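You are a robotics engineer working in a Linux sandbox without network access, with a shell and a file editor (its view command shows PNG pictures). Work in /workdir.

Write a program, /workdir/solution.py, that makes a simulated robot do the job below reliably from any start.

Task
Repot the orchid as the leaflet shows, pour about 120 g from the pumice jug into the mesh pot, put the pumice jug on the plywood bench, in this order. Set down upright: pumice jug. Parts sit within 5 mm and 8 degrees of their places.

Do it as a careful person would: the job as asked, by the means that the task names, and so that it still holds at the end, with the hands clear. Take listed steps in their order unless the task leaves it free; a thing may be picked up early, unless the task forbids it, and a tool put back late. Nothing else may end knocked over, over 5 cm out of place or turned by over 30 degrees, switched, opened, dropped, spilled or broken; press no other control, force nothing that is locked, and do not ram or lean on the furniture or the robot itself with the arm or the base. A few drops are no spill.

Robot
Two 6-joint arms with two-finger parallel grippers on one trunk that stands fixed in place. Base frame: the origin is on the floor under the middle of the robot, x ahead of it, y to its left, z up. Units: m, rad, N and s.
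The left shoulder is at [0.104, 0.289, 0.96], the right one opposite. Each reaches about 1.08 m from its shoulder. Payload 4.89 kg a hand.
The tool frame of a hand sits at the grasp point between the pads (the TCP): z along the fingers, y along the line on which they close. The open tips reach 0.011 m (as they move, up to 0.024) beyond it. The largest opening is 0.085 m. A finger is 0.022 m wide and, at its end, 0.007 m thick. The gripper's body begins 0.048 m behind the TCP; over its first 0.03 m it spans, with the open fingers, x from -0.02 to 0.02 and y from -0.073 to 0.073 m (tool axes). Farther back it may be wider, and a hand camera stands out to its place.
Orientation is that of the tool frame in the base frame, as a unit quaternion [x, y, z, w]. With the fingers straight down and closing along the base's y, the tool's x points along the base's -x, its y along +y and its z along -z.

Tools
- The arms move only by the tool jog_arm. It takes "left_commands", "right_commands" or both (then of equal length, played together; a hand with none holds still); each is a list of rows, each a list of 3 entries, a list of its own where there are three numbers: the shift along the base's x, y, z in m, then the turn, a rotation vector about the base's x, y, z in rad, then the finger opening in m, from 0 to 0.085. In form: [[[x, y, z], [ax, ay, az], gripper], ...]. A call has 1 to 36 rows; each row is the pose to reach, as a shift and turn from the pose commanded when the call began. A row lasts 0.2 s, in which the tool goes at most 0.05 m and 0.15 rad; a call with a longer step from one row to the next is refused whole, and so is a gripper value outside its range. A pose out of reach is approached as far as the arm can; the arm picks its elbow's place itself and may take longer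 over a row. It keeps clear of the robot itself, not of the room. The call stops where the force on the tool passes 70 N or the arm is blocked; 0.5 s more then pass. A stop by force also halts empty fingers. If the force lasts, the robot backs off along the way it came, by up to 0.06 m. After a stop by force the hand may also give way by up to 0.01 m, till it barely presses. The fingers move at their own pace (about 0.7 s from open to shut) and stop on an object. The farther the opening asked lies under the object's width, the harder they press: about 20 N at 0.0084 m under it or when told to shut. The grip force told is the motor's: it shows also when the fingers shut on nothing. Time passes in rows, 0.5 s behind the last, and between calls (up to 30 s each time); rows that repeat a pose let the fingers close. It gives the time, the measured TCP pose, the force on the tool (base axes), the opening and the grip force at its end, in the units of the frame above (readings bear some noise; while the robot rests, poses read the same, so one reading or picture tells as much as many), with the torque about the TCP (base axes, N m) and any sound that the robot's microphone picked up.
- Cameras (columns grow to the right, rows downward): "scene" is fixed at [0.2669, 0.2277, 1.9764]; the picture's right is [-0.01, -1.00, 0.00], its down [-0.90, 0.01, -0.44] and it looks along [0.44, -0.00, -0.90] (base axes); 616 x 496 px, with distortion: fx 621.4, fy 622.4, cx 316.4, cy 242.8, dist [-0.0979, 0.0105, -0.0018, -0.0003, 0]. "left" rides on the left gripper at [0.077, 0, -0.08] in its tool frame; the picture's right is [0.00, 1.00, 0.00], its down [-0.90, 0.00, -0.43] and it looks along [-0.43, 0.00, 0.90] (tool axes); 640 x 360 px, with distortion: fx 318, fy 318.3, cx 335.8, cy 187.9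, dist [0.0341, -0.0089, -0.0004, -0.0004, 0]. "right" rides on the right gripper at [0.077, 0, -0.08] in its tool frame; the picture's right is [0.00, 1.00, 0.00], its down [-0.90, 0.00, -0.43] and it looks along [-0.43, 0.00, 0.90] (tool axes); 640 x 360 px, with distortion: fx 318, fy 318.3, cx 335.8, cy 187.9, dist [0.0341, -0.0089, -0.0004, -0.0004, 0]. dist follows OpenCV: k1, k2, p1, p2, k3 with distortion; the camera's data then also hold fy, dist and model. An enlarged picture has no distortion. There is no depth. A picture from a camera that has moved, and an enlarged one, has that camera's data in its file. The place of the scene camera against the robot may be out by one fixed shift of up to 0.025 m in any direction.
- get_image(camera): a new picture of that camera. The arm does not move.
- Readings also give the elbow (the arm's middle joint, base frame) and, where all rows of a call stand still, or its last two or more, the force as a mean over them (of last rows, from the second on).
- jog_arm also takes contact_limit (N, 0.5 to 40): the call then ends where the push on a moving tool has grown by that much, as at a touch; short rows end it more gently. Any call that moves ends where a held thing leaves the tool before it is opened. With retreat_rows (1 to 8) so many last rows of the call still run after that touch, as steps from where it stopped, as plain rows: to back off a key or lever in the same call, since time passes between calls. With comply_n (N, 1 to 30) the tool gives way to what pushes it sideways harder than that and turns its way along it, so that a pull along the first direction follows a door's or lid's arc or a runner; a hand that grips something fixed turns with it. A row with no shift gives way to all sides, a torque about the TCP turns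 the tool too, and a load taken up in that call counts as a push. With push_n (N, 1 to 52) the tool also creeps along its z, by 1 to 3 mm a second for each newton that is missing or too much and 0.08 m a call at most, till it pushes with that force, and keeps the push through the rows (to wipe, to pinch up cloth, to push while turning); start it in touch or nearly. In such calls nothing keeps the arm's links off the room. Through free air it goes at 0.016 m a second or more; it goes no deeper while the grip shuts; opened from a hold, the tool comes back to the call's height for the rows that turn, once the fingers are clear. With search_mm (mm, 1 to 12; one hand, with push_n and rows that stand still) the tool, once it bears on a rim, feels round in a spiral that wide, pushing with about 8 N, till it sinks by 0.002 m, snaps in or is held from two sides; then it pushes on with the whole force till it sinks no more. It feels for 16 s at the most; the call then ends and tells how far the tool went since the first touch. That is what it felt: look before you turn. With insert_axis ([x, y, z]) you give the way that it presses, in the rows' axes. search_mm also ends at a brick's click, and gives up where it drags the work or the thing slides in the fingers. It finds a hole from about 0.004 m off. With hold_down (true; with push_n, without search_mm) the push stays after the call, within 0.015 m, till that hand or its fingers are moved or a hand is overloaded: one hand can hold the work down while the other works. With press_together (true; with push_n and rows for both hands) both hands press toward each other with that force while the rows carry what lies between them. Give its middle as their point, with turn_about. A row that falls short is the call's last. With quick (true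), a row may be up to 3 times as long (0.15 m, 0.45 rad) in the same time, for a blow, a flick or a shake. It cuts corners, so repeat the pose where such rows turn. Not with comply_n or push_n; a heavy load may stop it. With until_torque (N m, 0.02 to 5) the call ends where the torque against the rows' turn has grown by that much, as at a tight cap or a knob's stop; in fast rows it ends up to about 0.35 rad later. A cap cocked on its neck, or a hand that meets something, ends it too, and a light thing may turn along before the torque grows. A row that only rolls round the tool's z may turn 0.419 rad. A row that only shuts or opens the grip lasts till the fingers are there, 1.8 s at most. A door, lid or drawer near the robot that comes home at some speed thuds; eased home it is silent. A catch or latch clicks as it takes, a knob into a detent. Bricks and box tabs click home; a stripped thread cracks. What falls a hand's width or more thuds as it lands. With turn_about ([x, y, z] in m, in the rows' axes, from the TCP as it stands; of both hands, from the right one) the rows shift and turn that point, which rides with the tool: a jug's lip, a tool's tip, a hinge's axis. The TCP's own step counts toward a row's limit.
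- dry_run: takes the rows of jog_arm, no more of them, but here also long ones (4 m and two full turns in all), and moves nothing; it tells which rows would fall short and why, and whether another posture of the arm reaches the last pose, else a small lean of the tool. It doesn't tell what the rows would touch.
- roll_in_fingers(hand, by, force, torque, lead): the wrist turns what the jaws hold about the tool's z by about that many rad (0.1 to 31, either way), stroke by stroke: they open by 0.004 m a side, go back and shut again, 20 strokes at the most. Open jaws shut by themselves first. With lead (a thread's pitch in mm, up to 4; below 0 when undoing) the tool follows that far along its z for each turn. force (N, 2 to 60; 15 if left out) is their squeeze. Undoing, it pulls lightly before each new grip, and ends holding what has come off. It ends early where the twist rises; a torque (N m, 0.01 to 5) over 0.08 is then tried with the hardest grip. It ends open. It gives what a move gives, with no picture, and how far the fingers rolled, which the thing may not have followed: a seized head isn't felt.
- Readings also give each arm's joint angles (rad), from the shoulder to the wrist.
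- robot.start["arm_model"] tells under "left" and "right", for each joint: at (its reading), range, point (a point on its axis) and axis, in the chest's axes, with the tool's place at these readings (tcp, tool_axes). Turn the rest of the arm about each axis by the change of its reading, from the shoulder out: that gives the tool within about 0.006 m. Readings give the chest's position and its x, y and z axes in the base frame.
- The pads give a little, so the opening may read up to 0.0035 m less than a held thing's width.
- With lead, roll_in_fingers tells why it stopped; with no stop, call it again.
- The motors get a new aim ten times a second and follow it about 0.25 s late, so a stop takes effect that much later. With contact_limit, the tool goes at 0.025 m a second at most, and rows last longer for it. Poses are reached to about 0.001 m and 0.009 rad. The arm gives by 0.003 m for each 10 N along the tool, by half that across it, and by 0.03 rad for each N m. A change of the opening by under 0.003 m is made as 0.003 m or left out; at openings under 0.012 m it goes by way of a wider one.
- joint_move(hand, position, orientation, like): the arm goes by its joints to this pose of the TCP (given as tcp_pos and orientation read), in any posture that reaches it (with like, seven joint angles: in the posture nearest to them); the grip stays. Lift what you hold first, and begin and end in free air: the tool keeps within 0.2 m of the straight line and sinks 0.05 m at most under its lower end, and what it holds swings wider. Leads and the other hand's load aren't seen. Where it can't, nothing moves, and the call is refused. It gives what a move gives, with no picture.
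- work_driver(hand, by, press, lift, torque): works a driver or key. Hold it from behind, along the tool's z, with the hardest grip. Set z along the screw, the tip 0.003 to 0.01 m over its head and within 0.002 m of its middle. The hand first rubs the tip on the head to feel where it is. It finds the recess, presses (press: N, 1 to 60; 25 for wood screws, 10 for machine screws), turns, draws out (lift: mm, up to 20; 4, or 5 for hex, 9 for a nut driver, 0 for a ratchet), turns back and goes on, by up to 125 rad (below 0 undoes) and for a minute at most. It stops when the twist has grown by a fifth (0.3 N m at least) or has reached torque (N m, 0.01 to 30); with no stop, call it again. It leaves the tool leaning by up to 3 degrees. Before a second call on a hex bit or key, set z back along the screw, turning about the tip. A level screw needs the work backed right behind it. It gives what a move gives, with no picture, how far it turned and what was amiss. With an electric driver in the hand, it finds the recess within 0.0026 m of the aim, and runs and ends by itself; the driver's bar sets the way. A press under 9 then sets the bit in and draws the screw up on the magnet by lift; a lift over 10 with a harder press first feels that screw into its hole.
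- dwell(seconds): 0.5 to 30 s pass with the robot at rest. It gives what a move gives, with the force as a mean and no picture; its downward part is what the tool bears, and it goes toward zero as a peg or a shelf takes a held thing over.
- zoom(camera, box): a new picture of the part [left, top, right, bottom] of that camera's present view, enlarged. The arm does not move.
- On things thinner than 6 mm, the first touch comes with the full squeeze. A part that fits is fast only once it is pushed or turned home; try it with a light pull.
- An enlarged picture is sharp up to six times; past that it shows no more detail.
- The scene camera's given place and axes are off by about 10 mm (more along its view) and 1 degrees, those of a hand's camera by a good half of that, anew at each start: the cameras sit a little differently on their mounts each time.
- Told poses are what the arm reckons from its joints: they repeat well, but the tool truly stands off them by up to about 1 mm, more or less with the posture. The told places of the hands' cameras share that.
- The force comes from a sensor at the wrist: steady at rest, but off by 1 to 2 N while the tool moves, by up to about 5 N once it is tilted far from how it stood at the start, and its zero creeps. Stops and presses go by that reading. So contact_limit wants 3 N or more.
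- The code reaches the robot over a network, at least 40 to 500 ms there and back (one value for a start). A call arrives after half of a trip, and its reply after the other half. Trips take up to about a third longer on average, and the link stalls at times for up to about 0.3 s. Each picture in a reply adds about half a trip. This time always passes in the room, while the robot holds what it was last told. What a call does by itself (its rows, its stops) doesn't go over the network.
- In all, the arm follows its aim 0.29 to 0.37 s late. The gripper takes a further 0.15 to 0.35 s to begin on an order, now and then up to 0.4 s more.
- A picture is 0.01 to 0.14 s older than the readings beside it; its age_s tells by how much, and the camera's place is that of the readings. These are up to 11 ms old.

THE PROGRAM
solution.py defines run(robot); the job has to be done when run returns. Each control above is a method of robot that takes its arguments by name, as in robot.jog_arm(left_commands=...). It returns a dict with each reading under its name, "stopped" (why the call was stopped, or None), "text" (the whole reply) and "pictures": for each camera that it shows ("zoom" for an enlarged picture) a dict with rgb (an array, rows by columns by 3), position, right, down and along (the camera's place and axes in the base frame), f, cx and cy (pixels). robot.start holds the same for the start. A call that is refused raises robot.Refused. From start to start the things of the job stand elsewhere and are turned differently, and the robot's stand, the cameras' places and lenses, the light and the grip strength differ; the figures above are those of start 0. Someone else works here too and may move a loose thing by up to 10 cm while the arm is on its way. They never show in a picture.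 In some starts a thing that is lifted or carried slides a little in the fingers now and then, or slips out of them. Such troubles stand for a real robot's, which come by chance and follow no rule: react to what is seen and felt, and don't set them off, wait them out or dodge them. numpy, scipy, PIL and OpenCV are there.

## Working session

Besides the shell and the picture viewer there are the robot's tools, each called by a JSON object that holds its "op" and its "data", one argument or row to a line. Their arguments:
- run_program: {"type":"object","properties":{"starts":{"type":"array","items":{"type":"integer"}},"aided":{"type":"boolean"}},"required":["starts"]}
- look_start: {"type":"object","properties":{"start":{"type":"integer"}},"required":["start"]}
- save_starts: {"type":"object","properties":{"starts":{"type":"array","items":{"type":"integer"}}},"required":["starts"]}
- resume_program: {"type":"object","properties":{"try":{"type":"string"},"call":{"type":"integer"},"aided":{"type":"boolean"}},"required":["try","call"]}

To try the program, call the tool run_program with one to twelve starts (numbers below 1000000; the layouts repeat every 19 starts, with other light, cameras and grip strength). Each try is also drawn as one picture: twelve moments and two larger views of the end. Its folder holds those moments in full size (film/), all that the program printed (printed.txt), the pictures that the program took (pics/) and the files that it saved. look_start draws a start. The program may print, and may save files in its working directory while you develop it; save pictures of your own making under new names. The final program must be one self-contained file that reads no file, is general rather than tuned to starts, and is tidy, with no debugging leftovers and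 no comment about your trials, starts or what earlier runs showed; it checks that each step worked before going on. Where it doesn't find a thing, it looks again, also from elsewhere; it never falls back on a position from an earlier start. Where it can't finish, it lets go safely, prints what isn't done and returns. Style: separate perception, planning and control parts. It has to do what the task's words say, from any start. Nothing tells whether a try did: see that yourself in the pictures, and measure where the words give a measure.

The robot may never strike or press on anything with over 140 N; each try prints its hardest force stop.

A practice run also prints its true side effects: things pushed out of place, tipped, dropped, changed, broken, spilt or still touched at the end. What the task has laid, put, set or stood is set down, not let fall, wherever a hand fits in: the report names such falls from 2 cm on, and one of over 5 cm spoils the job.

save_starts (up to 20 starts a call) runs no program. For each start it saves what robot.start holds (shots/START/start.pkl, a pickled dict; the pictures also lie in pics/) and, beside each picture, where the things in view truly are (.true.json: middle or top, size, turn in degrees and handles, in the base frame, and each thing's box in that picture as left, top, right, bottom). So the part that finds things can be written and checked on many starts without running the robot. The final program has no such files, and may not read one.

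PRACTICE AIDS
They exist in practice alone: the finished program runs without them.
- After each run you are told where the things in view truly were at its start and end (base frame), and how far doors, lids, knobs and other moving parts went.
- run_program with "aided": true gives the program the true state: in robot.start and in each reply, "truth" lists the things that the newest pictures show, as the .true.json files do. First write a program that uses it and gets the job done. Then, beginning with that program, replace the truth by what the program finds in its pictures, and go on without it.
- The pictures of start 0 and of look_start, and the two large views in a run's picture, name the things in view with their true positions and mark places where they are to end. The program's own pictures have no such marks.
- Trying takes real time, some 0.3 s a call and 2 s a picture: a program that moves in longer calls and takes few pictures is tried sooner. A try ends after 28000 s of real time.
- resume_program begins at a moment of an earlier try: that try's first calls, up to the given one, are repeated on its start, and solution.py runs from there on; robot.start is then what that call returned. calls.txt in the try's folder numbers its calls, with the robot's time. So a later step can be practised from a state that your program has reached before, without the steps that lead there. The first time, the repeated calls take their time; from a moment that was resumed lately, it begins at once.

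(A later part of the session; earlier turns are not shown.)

{"op": "run_program", "data": {
  "starts": [103,101,110,114],
  "aided": true
}}

```text
start 103: the program ran to its end; ended at 947 s after 289 calls; force stops 0; side effects: none; picture: runs/042_start103/film.png
truly, at the start (base frame, m): pot riser middle [0.501, 0.01, 0.75], turned -35.0 degrees; mesh pot middle [0.708, -0.065, 0.793], turned 175.0 degrees; air cone middle [0.483, 0.226, 0.764], turned -15.0 degrees; potbound orchid middle [0.763, 0.454, 0.869], turned -80.0 degrees; green cane middle [0.538, 0.399, 0.846], turned -90.0 degrees; water level gauge middle [0.535, 0.351, 0.791], turned -90.0 degrees; yellow name tag middle [0.536, 0.301, 0.791], turned -90.0 degrees; pumice jug middle [0.694, 0.069, 0.803], turned -1.0 degrees; plywood bench top [0.76, -0.129, 0.74], turned -90.0 degrees
truly, at the end (base frame, m): pot riser middle [0.68, 0.212, 0.758], turned -31.0 degrees; mesh pot middle [0.68, 0.211, 0.821], turned -86.0 degrees; air cone middle [0.682, 0.211, 0.796], turned -22.0 degrees; potbound orchid middle [0.684, 0.214, 0.902], turned -89.0 degrees; green cane middle [0.727, 0.215, 0.932], turned -84.0 degrees; water level gauge middle [0.662, 0.169, 0.877], turned -86.0 degrees; yellow name tag middle [0.654, 0.253, 0.887], turned -148.0 degrees; pumice jug middle [0.627, 0.049, 0.803], turned 153.0 degrees; plywood bench top [0.76, -0.129, 0.74], turned -90.0 degrees; blue riser middle [0.55, -0.308, 0.799], turned -90.0 degrees; green riser middle [0.55, -0.256, 0.807], turned -90.0 degrees; glazed cover pot middle [0.68, 0.211, 0.798], turned -90.0 degrees
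Done; about 117 g were poured.

start 101: the program ran to its end; ended at 894 s after 298 calls; force stops 0; side effects: none; picture: runs/042_start101/film.png
truly, at the start (base frame, m): pot riser middle [0.664, 0.198, 0.75], turned 101.0 degrees; mesh pot middle [0.931, -0.049, 0.793], turned -73.0 degrees; air cone middle [0.701, 0.414, 0.764], turned -64.0 degrees; potbound orchid middle [0.902, 0.394, 0.869], turned -125.0 degrees; green cane middle [0.738, 0.349, 0.846], turned -90.0 degrees; water level gauge middle [0.735, 0.301, 0.791], turned -90.0 degrees; yellow name tag middle [0.736, 0.251, 0.791], turned -90.0 degrees; pumice jug middle [0.769, -0.057, 0.803], turned -123.0 degrees; plywood bench top [0.96, -0.179, 0.74], turned -90.0 degrees
truly, at the end (base frame, m): pot riser middle [0.881, 0.161, 0.758], turned 90.0 degrees; mesh pot middle [0.879, 0.161, 0.821], turned -91.0 degrees; potbound orchid middle [0.881, 0.167, 0.902], turned -91.0 degrees; green cane middle [0.926, 0.161, 0.932], turned -68.0 degrees; water level gauge middle [0.858, 0.121, 0.877], turned -91.0 degrees; yellow name tag middle [0.858, 0.202, 0.887], turned -153.0 degrees; pumice jug middle [0.684, -0.152, 0.803], turned 158.0 degrees; plywood bench top [0.96, -0.179, 0.74], turned -90.0 degrees; blue riser middle [0.75, -0.358, 0.799], turned -90.0 degrees; yellow riser middle [0.75, -0.41, 0.792], turned -90.0 degrees; green riser middle [0.75, -0.306, 0.807], turned -90.0 degrees; pressure gauge middle [0.75, -0.462, 0.771], turned -90.0 degrees
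Done; about 117 g were poured.

start 110: the program ran to its end; ended at 806 s after 263 calls; force stops 0; side effects: none; picture: runs/042_start110/film.png
truly, at the start (base frame, m): pot riser middle [0.677, 0.228, 0.75], turned -95.0 degrees; mesh pot middle [0.846, 0.064, 0.793], turned 105.0 degrees; air cone middle [0.741, 0.429, 0.764], turned 47.0 degrees; potbound orchid middle [0.834, 0.5, 0.869], turned -99.0 degrees; green cane middle [0.688, 0.448, 0.846], turned -90.0 degrees; water level gauge middle [0.685, 0.401, 0.791], turned -90.0 degrees; yellow name tag middle [0.686, 0.351, 0.791], turned -90.0 degrees; pumice jug middle [0.676, -0.045, 0.803], turned -150.0 degrees; plywood bench top [0.91, -0.079, 0.74], turned -90.0 degrees
truly, at the end (base frame, m): pot riser middle [0.831, 0.262, 0.758], turned -90.0 degrees; mesh pot middle [0.83, 0.262, 0.821], turned -89.0 degrees; potbound orchid middle [0.833, 0.267, 0.902], turned -90.0 degrees; green cane middle [0.88, 0.262, 0.932], turned -87.0 degrees; water level gauge middle [0.809, 0.221, 0.877], turned -89.0 degrees; yellow name tag middle [0.806, 0.305, 0.887], turned -151.0 degrees; pumice jug middle [0.657, -0.035, 0.803], turned 178.0 degrees; plywood bench top [0.91, -0.079, 0.74], turned -90.0 degrees; yellow riser middle [0.7, -0.31, 0.792], turned -90.0 degrees; blue riser middle [0.7, -0.258, 0.799], turned -90.0 degrees
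Done; about 120 g were poured.

start 114: the program ran to its end; ended at 789 s after 259 calls; force stops 0; side effects: none; picture: runs/042_start114/film.png
truly, at the start (base frame, m): pot riser middle [0.803, 0.106, 0.75], turned -85.0 degrees; mesh pot middle [1.034, -0.022, 0.793], turned -64.0 degrees; air cone middle [0.72, 0.225, 0.764], turned -78.0 degrees; potbound orchid middle [0.818, 0.441, 0.869], turned -89.0 degrees; green cane middle [0.738, 0.449, 0.846], turned -90.0 degrees; water level gauge middle [0.735, 0.401, 0.791], turned -90.0 degrees; yellow name tag middle [0.736, 0.351, 0.791], turned -90.0 degrees; pumice jug middle [0.76, -0.043, 0.803], turned 111.0 degrees; plywood bench top [0.96, -0.079, 0.74], turned -90.0 degrees
truly, at the end (base frame, m): pot riser middle [0.878, 0.26, 0.758], turned -90.0 degrees; mesh pot middle [0.88, 0.261, 0.821], turned -89.0 degrees; air cone middle [0.882, 0.261, 0.796], turned -78.0 degrees; potbound orchid middle [0.883, 0.265, 0.902], turned -90.0 degrees; green cane middle [0.927, 0.262, 0.932], turned -88.0 degrees; water level gauge middle [0.86, 0.221, 0.877], turned -91.0 degrees; yellow name tag middle [0.857, 0.304, 0.887], turned -151.0 degrees; pumice jug middle [0.707, -0.057, 0.803], turned 163.0 degrees; plywood bench top [0.96, -0.079, 0.74], turned -90.0 degrees; yellow riser middle [0.75, -0.31, 0.792], turned -90.0 degrees; pressure gauge middle [0.75, -0.362, 0.771], turned -90.0 degrees
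While placing the name tag: there is no way to move the name tag.
Done; about 118 g were poured.
```

```bash
cd /workdir; for s in 103 114; do echo == $s; grep -v "search\|took\|TRUE" runs/042_start$s/log.txt | sed 's/  */ /g; s/pumice jug/jug/; s/tool.*//' | cut -c1-130; done;  for s in 101 110; do echo == $s; grep "slid\|TIP\|POURED\|MISHAP\|MISSED\|NOT" runs/042_start$s/log.txt | sed 's/  */ /g; s/pumice jug/jug/; s/tool.*//' | cut -c1-130; done
```

```text
== 103
 104 mount [ 3.7 -0.8 -6.7] [-0.3 -2.3 0.5] edges [420. 592. 739.9] cover [680.4 213.0 739.9] yaw 0.0 tilt 0.0
 104 align True [-5.6 -0.5 -2.8] 0.68
 117 look riser [501.7 11.7 738.0] yaw 24.8 tilt 0.0 su 0.85
 137 held riser [0.8 0.8 1.8] ang 0.9 su 0.87
 146 lowered riser feels 2 [ 0.2 0.1 -0.1]
 157 look riser [680.2 213.5 747.2] yaw 29.3 tilt 0.0 su 0.83 SEAT [ 0.5 0.2 -0.7] -0.7 True
 162 look mesh pot [708.7 -63.9 739.1] yaw -94.8 tilt 0.0 su 0.80
 187 held mesh pot [1.2 3.2 0.4] ang 1.7 su 0.88
 196 lowered mesh pot feels 2 [-0.5 0.1 -0.5]
 208 look mesh pot [680.4 211.9 767.4] yaw 3.9 tilt 0.0 su 0.82 SEAT [ 0.1 -1.1 -0.6] 3.9 True
 212 look air cone [483.8 227.6 739.8] yaw 8.4 tilt 0.0 su 0.98
 237 held air cone [-0.8 1.2 -2.2] ang 0.7 su 0.84
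 246 lowered air cone feels 2 [0.5 0. 0.3]
 262 look air cone [682.6 212.8 771.9] yaw 4.4 tilt 0.0 su 1.00 0.80 SEAT [-0.5 1.1 1.2] 2.9 True
 276 look orchid [764.1 451.0 741.2] yaw -80.0 tilt 0.2 su 0.71
 296 held orchid [ 2.1 4.9 -4.2] ang 2.3 su 0.53
 304 lowered orchid feels 2 [ 0. -0.1 3.9]
 327 look orchid [684.3 212.6 772.5] yaw -89.0 tilt 0.4 su 0.86 0.67 SEAT [-0.2 2.5 0.8] -2.8 True
 341 look cane [535.6 402.9 745.8] yaw 14.0 tilt 1.9 su 0.96
 369 lowered cane feels 2 [-0.3 -0.2 -0.3]
 396 look cane [727.6 214.8 833.1] yaw 12.0 tilt 0.5 su 0.95 0.60 SEAT [-0.6 -0.3 1.4] -7.0 True
 416 look gauge [535.7 352.8 746.1] yaw -0.0 tilt 0.3 su 0.88
 442 lowered gauge feels 2 [ 0.3 0.2 -0.1]
 458 look gauge [663.4 172.0 832.2] yaw -0.0 tilt 0.2 su 0.86 0.73 SEAT [0.1 0.2 0.3] -3.9 True
 471 look name tag [535.2 303.0 745.0] yaw 178.5 tilt 1.0 su 0.99
 499 lowered name tag feels 2 [-0.4 -0.5 1.3]
 523 look name tag [654.0 255.3 842.6] yaw 120.0 tilt 0.5 su 0.90 0.70 SEAT [2.4 0.9 0.5] -2.1 True
 528 look jug [676.4 70.6 739.6] yaw -0.7 tilt 0.0 su 0.84
 584 lowered jug feels 2 [0.2 0.3 3.3]
 598 look jug [642.0 42.1 739.8] yaw 155.9 tilt 0.0 su 0.82
 618 jug slid [ 0.6 -0.1] swing -0.2 su 0.64 tilt 0.2 err [ 0.3 0.4 -0. ] 0.2
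 626 POURED 0.0 level 66.1
 698 TIP 9 [87.9 93. ]
 721 POURED 82.7 level 33.3
 747 jug slid [1.1 1.8] swing -3.7 su 0.68 tilt 90.2 err [ 1. 0.7 -0.2] 0.2
 763 TIP 4 [93.8 93.8]
 778 jug slid [2.5 2.2] swing -11.5 su 0.53 tilt 5.2 LOOSE err [-0.3 1.3 1.1] 0.2
 787 POURED 104.2 level 24.8
 795 lowered jug feels 1 [-0. 0.4 11.4]
 808 look jug [638.0 43.0 739.7] yaw 155.0 tilt 0.0 su 0.89
 835 lowered jug feels 2 [ 0.1 -0.5 0.4]
 847 look jug [639.4 42.7 739.5] yaw 151.3 tilt 0.0 su 0.79
 856 near jug [639.2 42.7 740.1] yaw 153.2 tilt 0.0 0.52
 873 jug slid [0.6 1.4] swing 4.5 su 0.67 tilt 69.3 err [0.6 0.4 1.3] 0.3
 898 TIP 3 [94.6 94.6]
 912 jug slid [1. 2.3] swing 9.1 su 0.61 tilt 4.4 LOOSE err [ 0.5 -0.1 1.8] -0.6
 920 POURED 117.3 level 19.6
 929 lowered jug feels 1 [-0.9 0.9 6.5]
 942 look jug [644.8 42.3 739.4] yaw 152.6 tilt 0.0 su 0.82
== 114
 104 mount [ 2.4 -3.7 0.3] [4.1 0.1 2.2] edges [612. 640. 738.4] cover [879.3 261.7 738.4] yaw 0.0 tilt 0.0
 104 align True [ 4.1 -4.2 10.6] 0.62
 116 look riser [802.5 106.9 738.2] yaw 34.8 tilt 0.0 su 0.84
 133 held riser [-0.4 0.2 1.9] ang 0.2 su 0.84
 143 lowered riser feels 2 [-0.6 -0.2 -0.8]
 153 look riser [878.2 261.3 746.7] yaw 29.9 tilt 0.0 su 0.85 SEAT [-0.3 1.1 0.3] -0.1 True
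 161 look mesh pot [1034.4 -21.1 738.3] yaw 26.5 tilt 0.0 su 0.93
 185 held mesh pot [-9. 11.3 -4.7] ang 7.3 su 0.87
 194 lowered mesh pot feels 2 [ 0.1 -0.1 -2.3]
 206 look mesh pot [883.3 258.8 766.8] yaw 30.8 tilt 0.0 su 0.84 SEAT [ 4. -2.9 0.4] 30.8 False
 226 held mesh pot [0.6 1.4 1. ] ang 1.4 su 0.84
 230 lowered mesh pot feels 2 [ 0.5 -0.2 1.2]
 242 look mesh pot [880.1 262.2 766.6] yaw 1.1 tilt 0.0 su 0.82 SEAT [0.8 0.5 0.2] 1.1 True
 246 look air cone [718.8 226.0 739.9] yaw 12.3 tilt 0.0 su 0.96
 270 held air cone [-0.7 1.2 -2.7] ang 0.3 su 0.73
 278 lowered air cone feels 2 [-0.3 0.1 -1.6]
 293 look air cone [880.8 260.9 771.5] yaw 5.9 tilt 0.0 su 0.96 0.89 SEAT [ 1.4 -0.1 -0. ] 7.3 True
 305 look orchid [817.1 437.1 739.4] yaw -89.1 tilt 0.0 su 0.81
 327 held orchid [ 0.2 0.9 -0.7] ang 0.7 su 0.65
 335 lowered orchid feels 2 [ 0.3 -0.1 1.4]
 357 look orchid [880.4 261.3 771.7] yaw -89.2 tilt 0.1 su 0.84 0.68 SEAT [0.8 0.2 0.6] -0.2 True
 370 look cane [734.0 451.5 744.7] yaw 14.0 tilt 2.1 su 0.98
 397 lowered cane feels 2 [-0.1 1. -0.7]
 422 look cane [926.6 262.6 830.5] yaw 6.0 tilt 0.6 su 0.90 0.67 SEAT [-0.4 0. -0.5] 5.1 True
 435 look gauge [734.2 401.4 744.9] yaw 2.0 tilt 0.3 su 0.91
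 460 lowered gauge feels 2 [-0.2 -0.6 -0.7]
 476 look gauge [859.6 221.7 831.1] yaw -0.0 tilt 0.0 su 0.85 0.70 SEAT [-0.1 -0.7 0.3] -0.9 True
 488 look name tag [734.1 351.9 744.2] yaw 178.8 tilt 1.0 su 0.98
 516 lowered name tag feels 2 [ 0.4 0.3 -0.6]
 537 look name tag [857.4 304.8 840.8] yaw 125.2 tilt 0.2 su 0.85 0.72 SEAT [ 0.5 -0.7 -0.3] 6.3 False
 537 MISHAP there is no way to move the name tag | w 0.0848 [802.8 342.1 1019.0] yaw 144.8 tilt 165.1 None
 547 look name tag [856.9 305.0 840.9] yaw 125.1 tilt 0.2 su 0.80 0.68 SEAT [ 0.6 -0.8 -0.4] 5.9 True
 552 look jug [766.9 -59.2 739.1] yaw 110.4 tilt 0.0 su 0.79
 580 lowered jug feels 2 [-0.4 -0.2 1.5]
 591 look jug [725.8 -61.1 738.6] yaw 163.3 tilt 0.0 su 0.79
 613 jug slid [-3. 1.3] swing 0.1 su 0.59 tilt 0.4 err [0.1 0.2 1.7] 0.4
 620 POURED 0.0 level 79.0
 689 TIP 9 [87. 93.]
 709 POURED 107.6 level 36.3
 738 TIP 2 [93. 93.]
 759 POURED 118.4 level 32.0
 770 lowered jug feels 2 [-0.5 -0.3 2.7]
 783 look jug [724.7 -61.7 738.7] yaw 163.2 tilt 0.0 su 0.79
== 101
 622 jug slid [-3.2 2.6] swing -0.4 su 0.66 tilt 0.2 err [ 2. -1.8 3.1] 0.2
 627 POURED 0.0 level 69.9
 693 TIP 9 [87. 93.]
 711 POURED 77.2 level 39.2
 755 TIP 5 [93. 93.]
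 772 POURED 107.2 level 27.3
 799 TIP 2 [94. 94.]
 813 jug slid [3.1 4.6] swing -5.0 su 0.67 tilt 0.4 err [ 1.5 -1.2 1.6] 0.4
 818 POURED 107.3 level 27.3
 829 jug slid [5.7 3.6] swing -1.1 su 0.70 tilt 69.0 err [1.4 0.1 0. ] 0.0
 846 TIP 2 [94. 94.]
 864 POURED 116.8 level 23.5
== 110
 577 jug slid [-0.7 0.3] swing -0.1 su 0.66 tilt 0.6 err [ 0.6 -0.1 0.8] 0.6
 584 POURED 0.0 level 74.4
 652 TIP 9 [87. 93.]
 671 POURED 90.3 level 38.6
 710 TIP 4 [93. 93.]
 729 POURED 108.8 level 31.2
 757 TIP 2 [93.2 93.2]
 776 POURED 119.8 level 26.9
```

View /workdir/runs/042_start103/film.png

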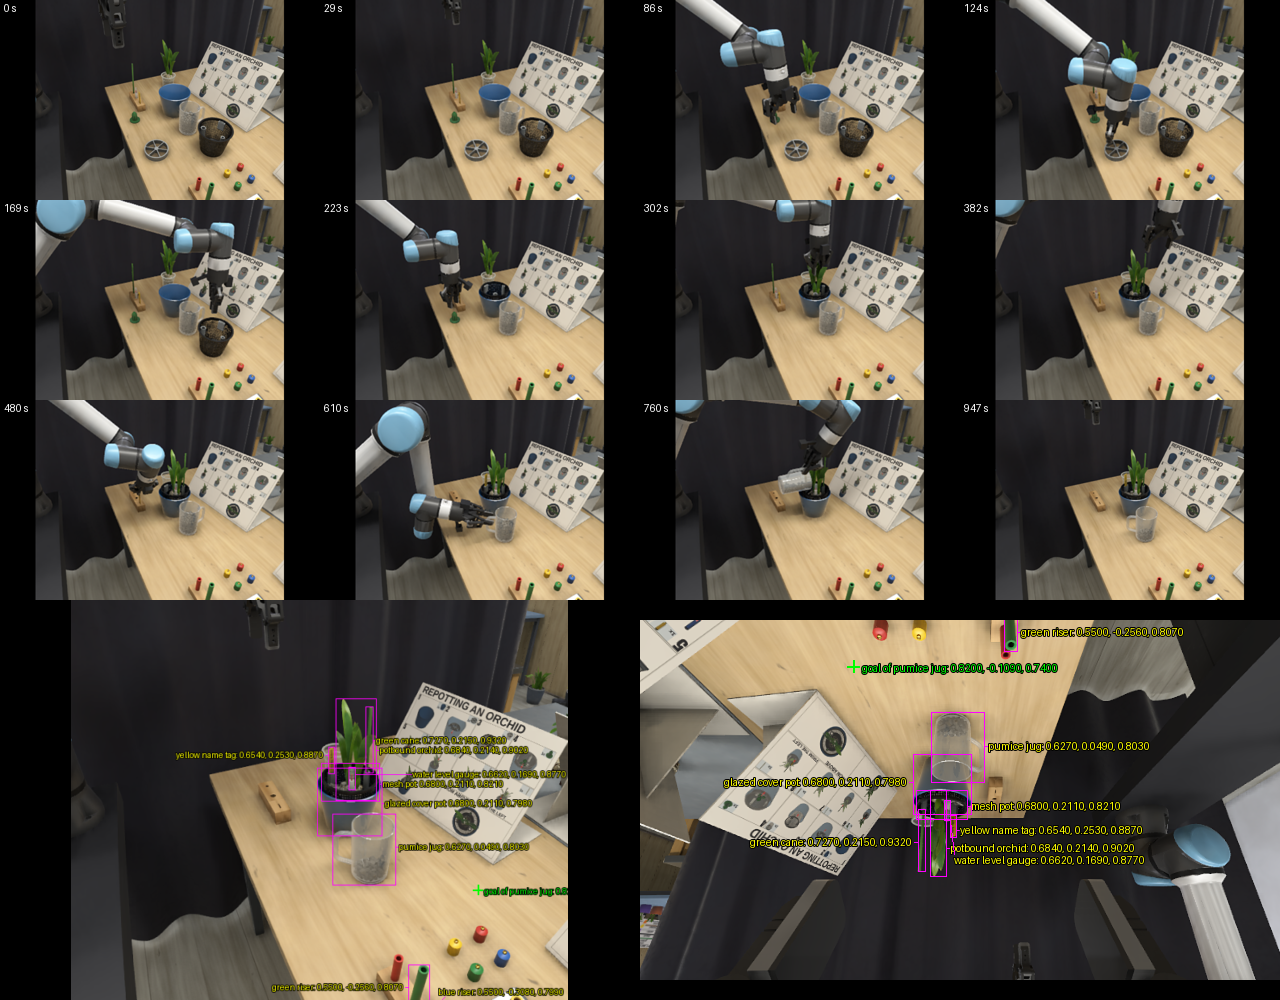

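```bash
cd /workdir; ls; ls src dev; wc -l src/*; cat build.sh; ls runs | tail -5
```

```text
build.sh
dev
mont.py
pics
runs
shots
solution.py
src
start0
dev:
aided.py
ba0.py
ba1.py
cal.pkl
dat.py
e1.py
e10.py
e11.py
e12.py
e13.py
e14.py
e15.py
e16.py
e2.py
e3.py
e4.py
e5.py
e6.py
e7.py
e8.py
e9.py
gauge0.py
lay.py
lib0.py
lib1.py
logs.py
meas.py
mont.py
off.py
orch1.py
orch2.py
orch3.py
orch4.py
pt.py
resume.py
t1.py
t2.py
t_bench.py
t_cal.py
t_cov.py
t_dbg.py
t_hand.py
t_jug.py
t_kin.py
t_look.py
t_pg.py
t_plan.py
t_pour.py
t_seat.py
trace.py
vis0.py
world0.py
x1.py
x2.py
x_dry.py
x_pour.py

src:
a_geometry.py
b_kit.py
c_perception.py
d_planning.py
e_control.py
f_job.py
  140 src/a_geometry.py
  152 src/b_kit.py
  410 src/c_perception.py
  362 src/d_planning.py
   75 src/e_control.py
  425 src/f_job.py
 1564 total
#!/bin/bash
cd /workdir; cat src/[a-f]_*.py > solution.py
for f in "$@"; do grep -v "^from lay\|^sys.path" dev/$f.py >> solution.py; done
python3 -c "import ast;ast.parse(open('/workdir/solution.py').read())"
041_start113
042_start101
042_start103
042_start110
042_start114
```

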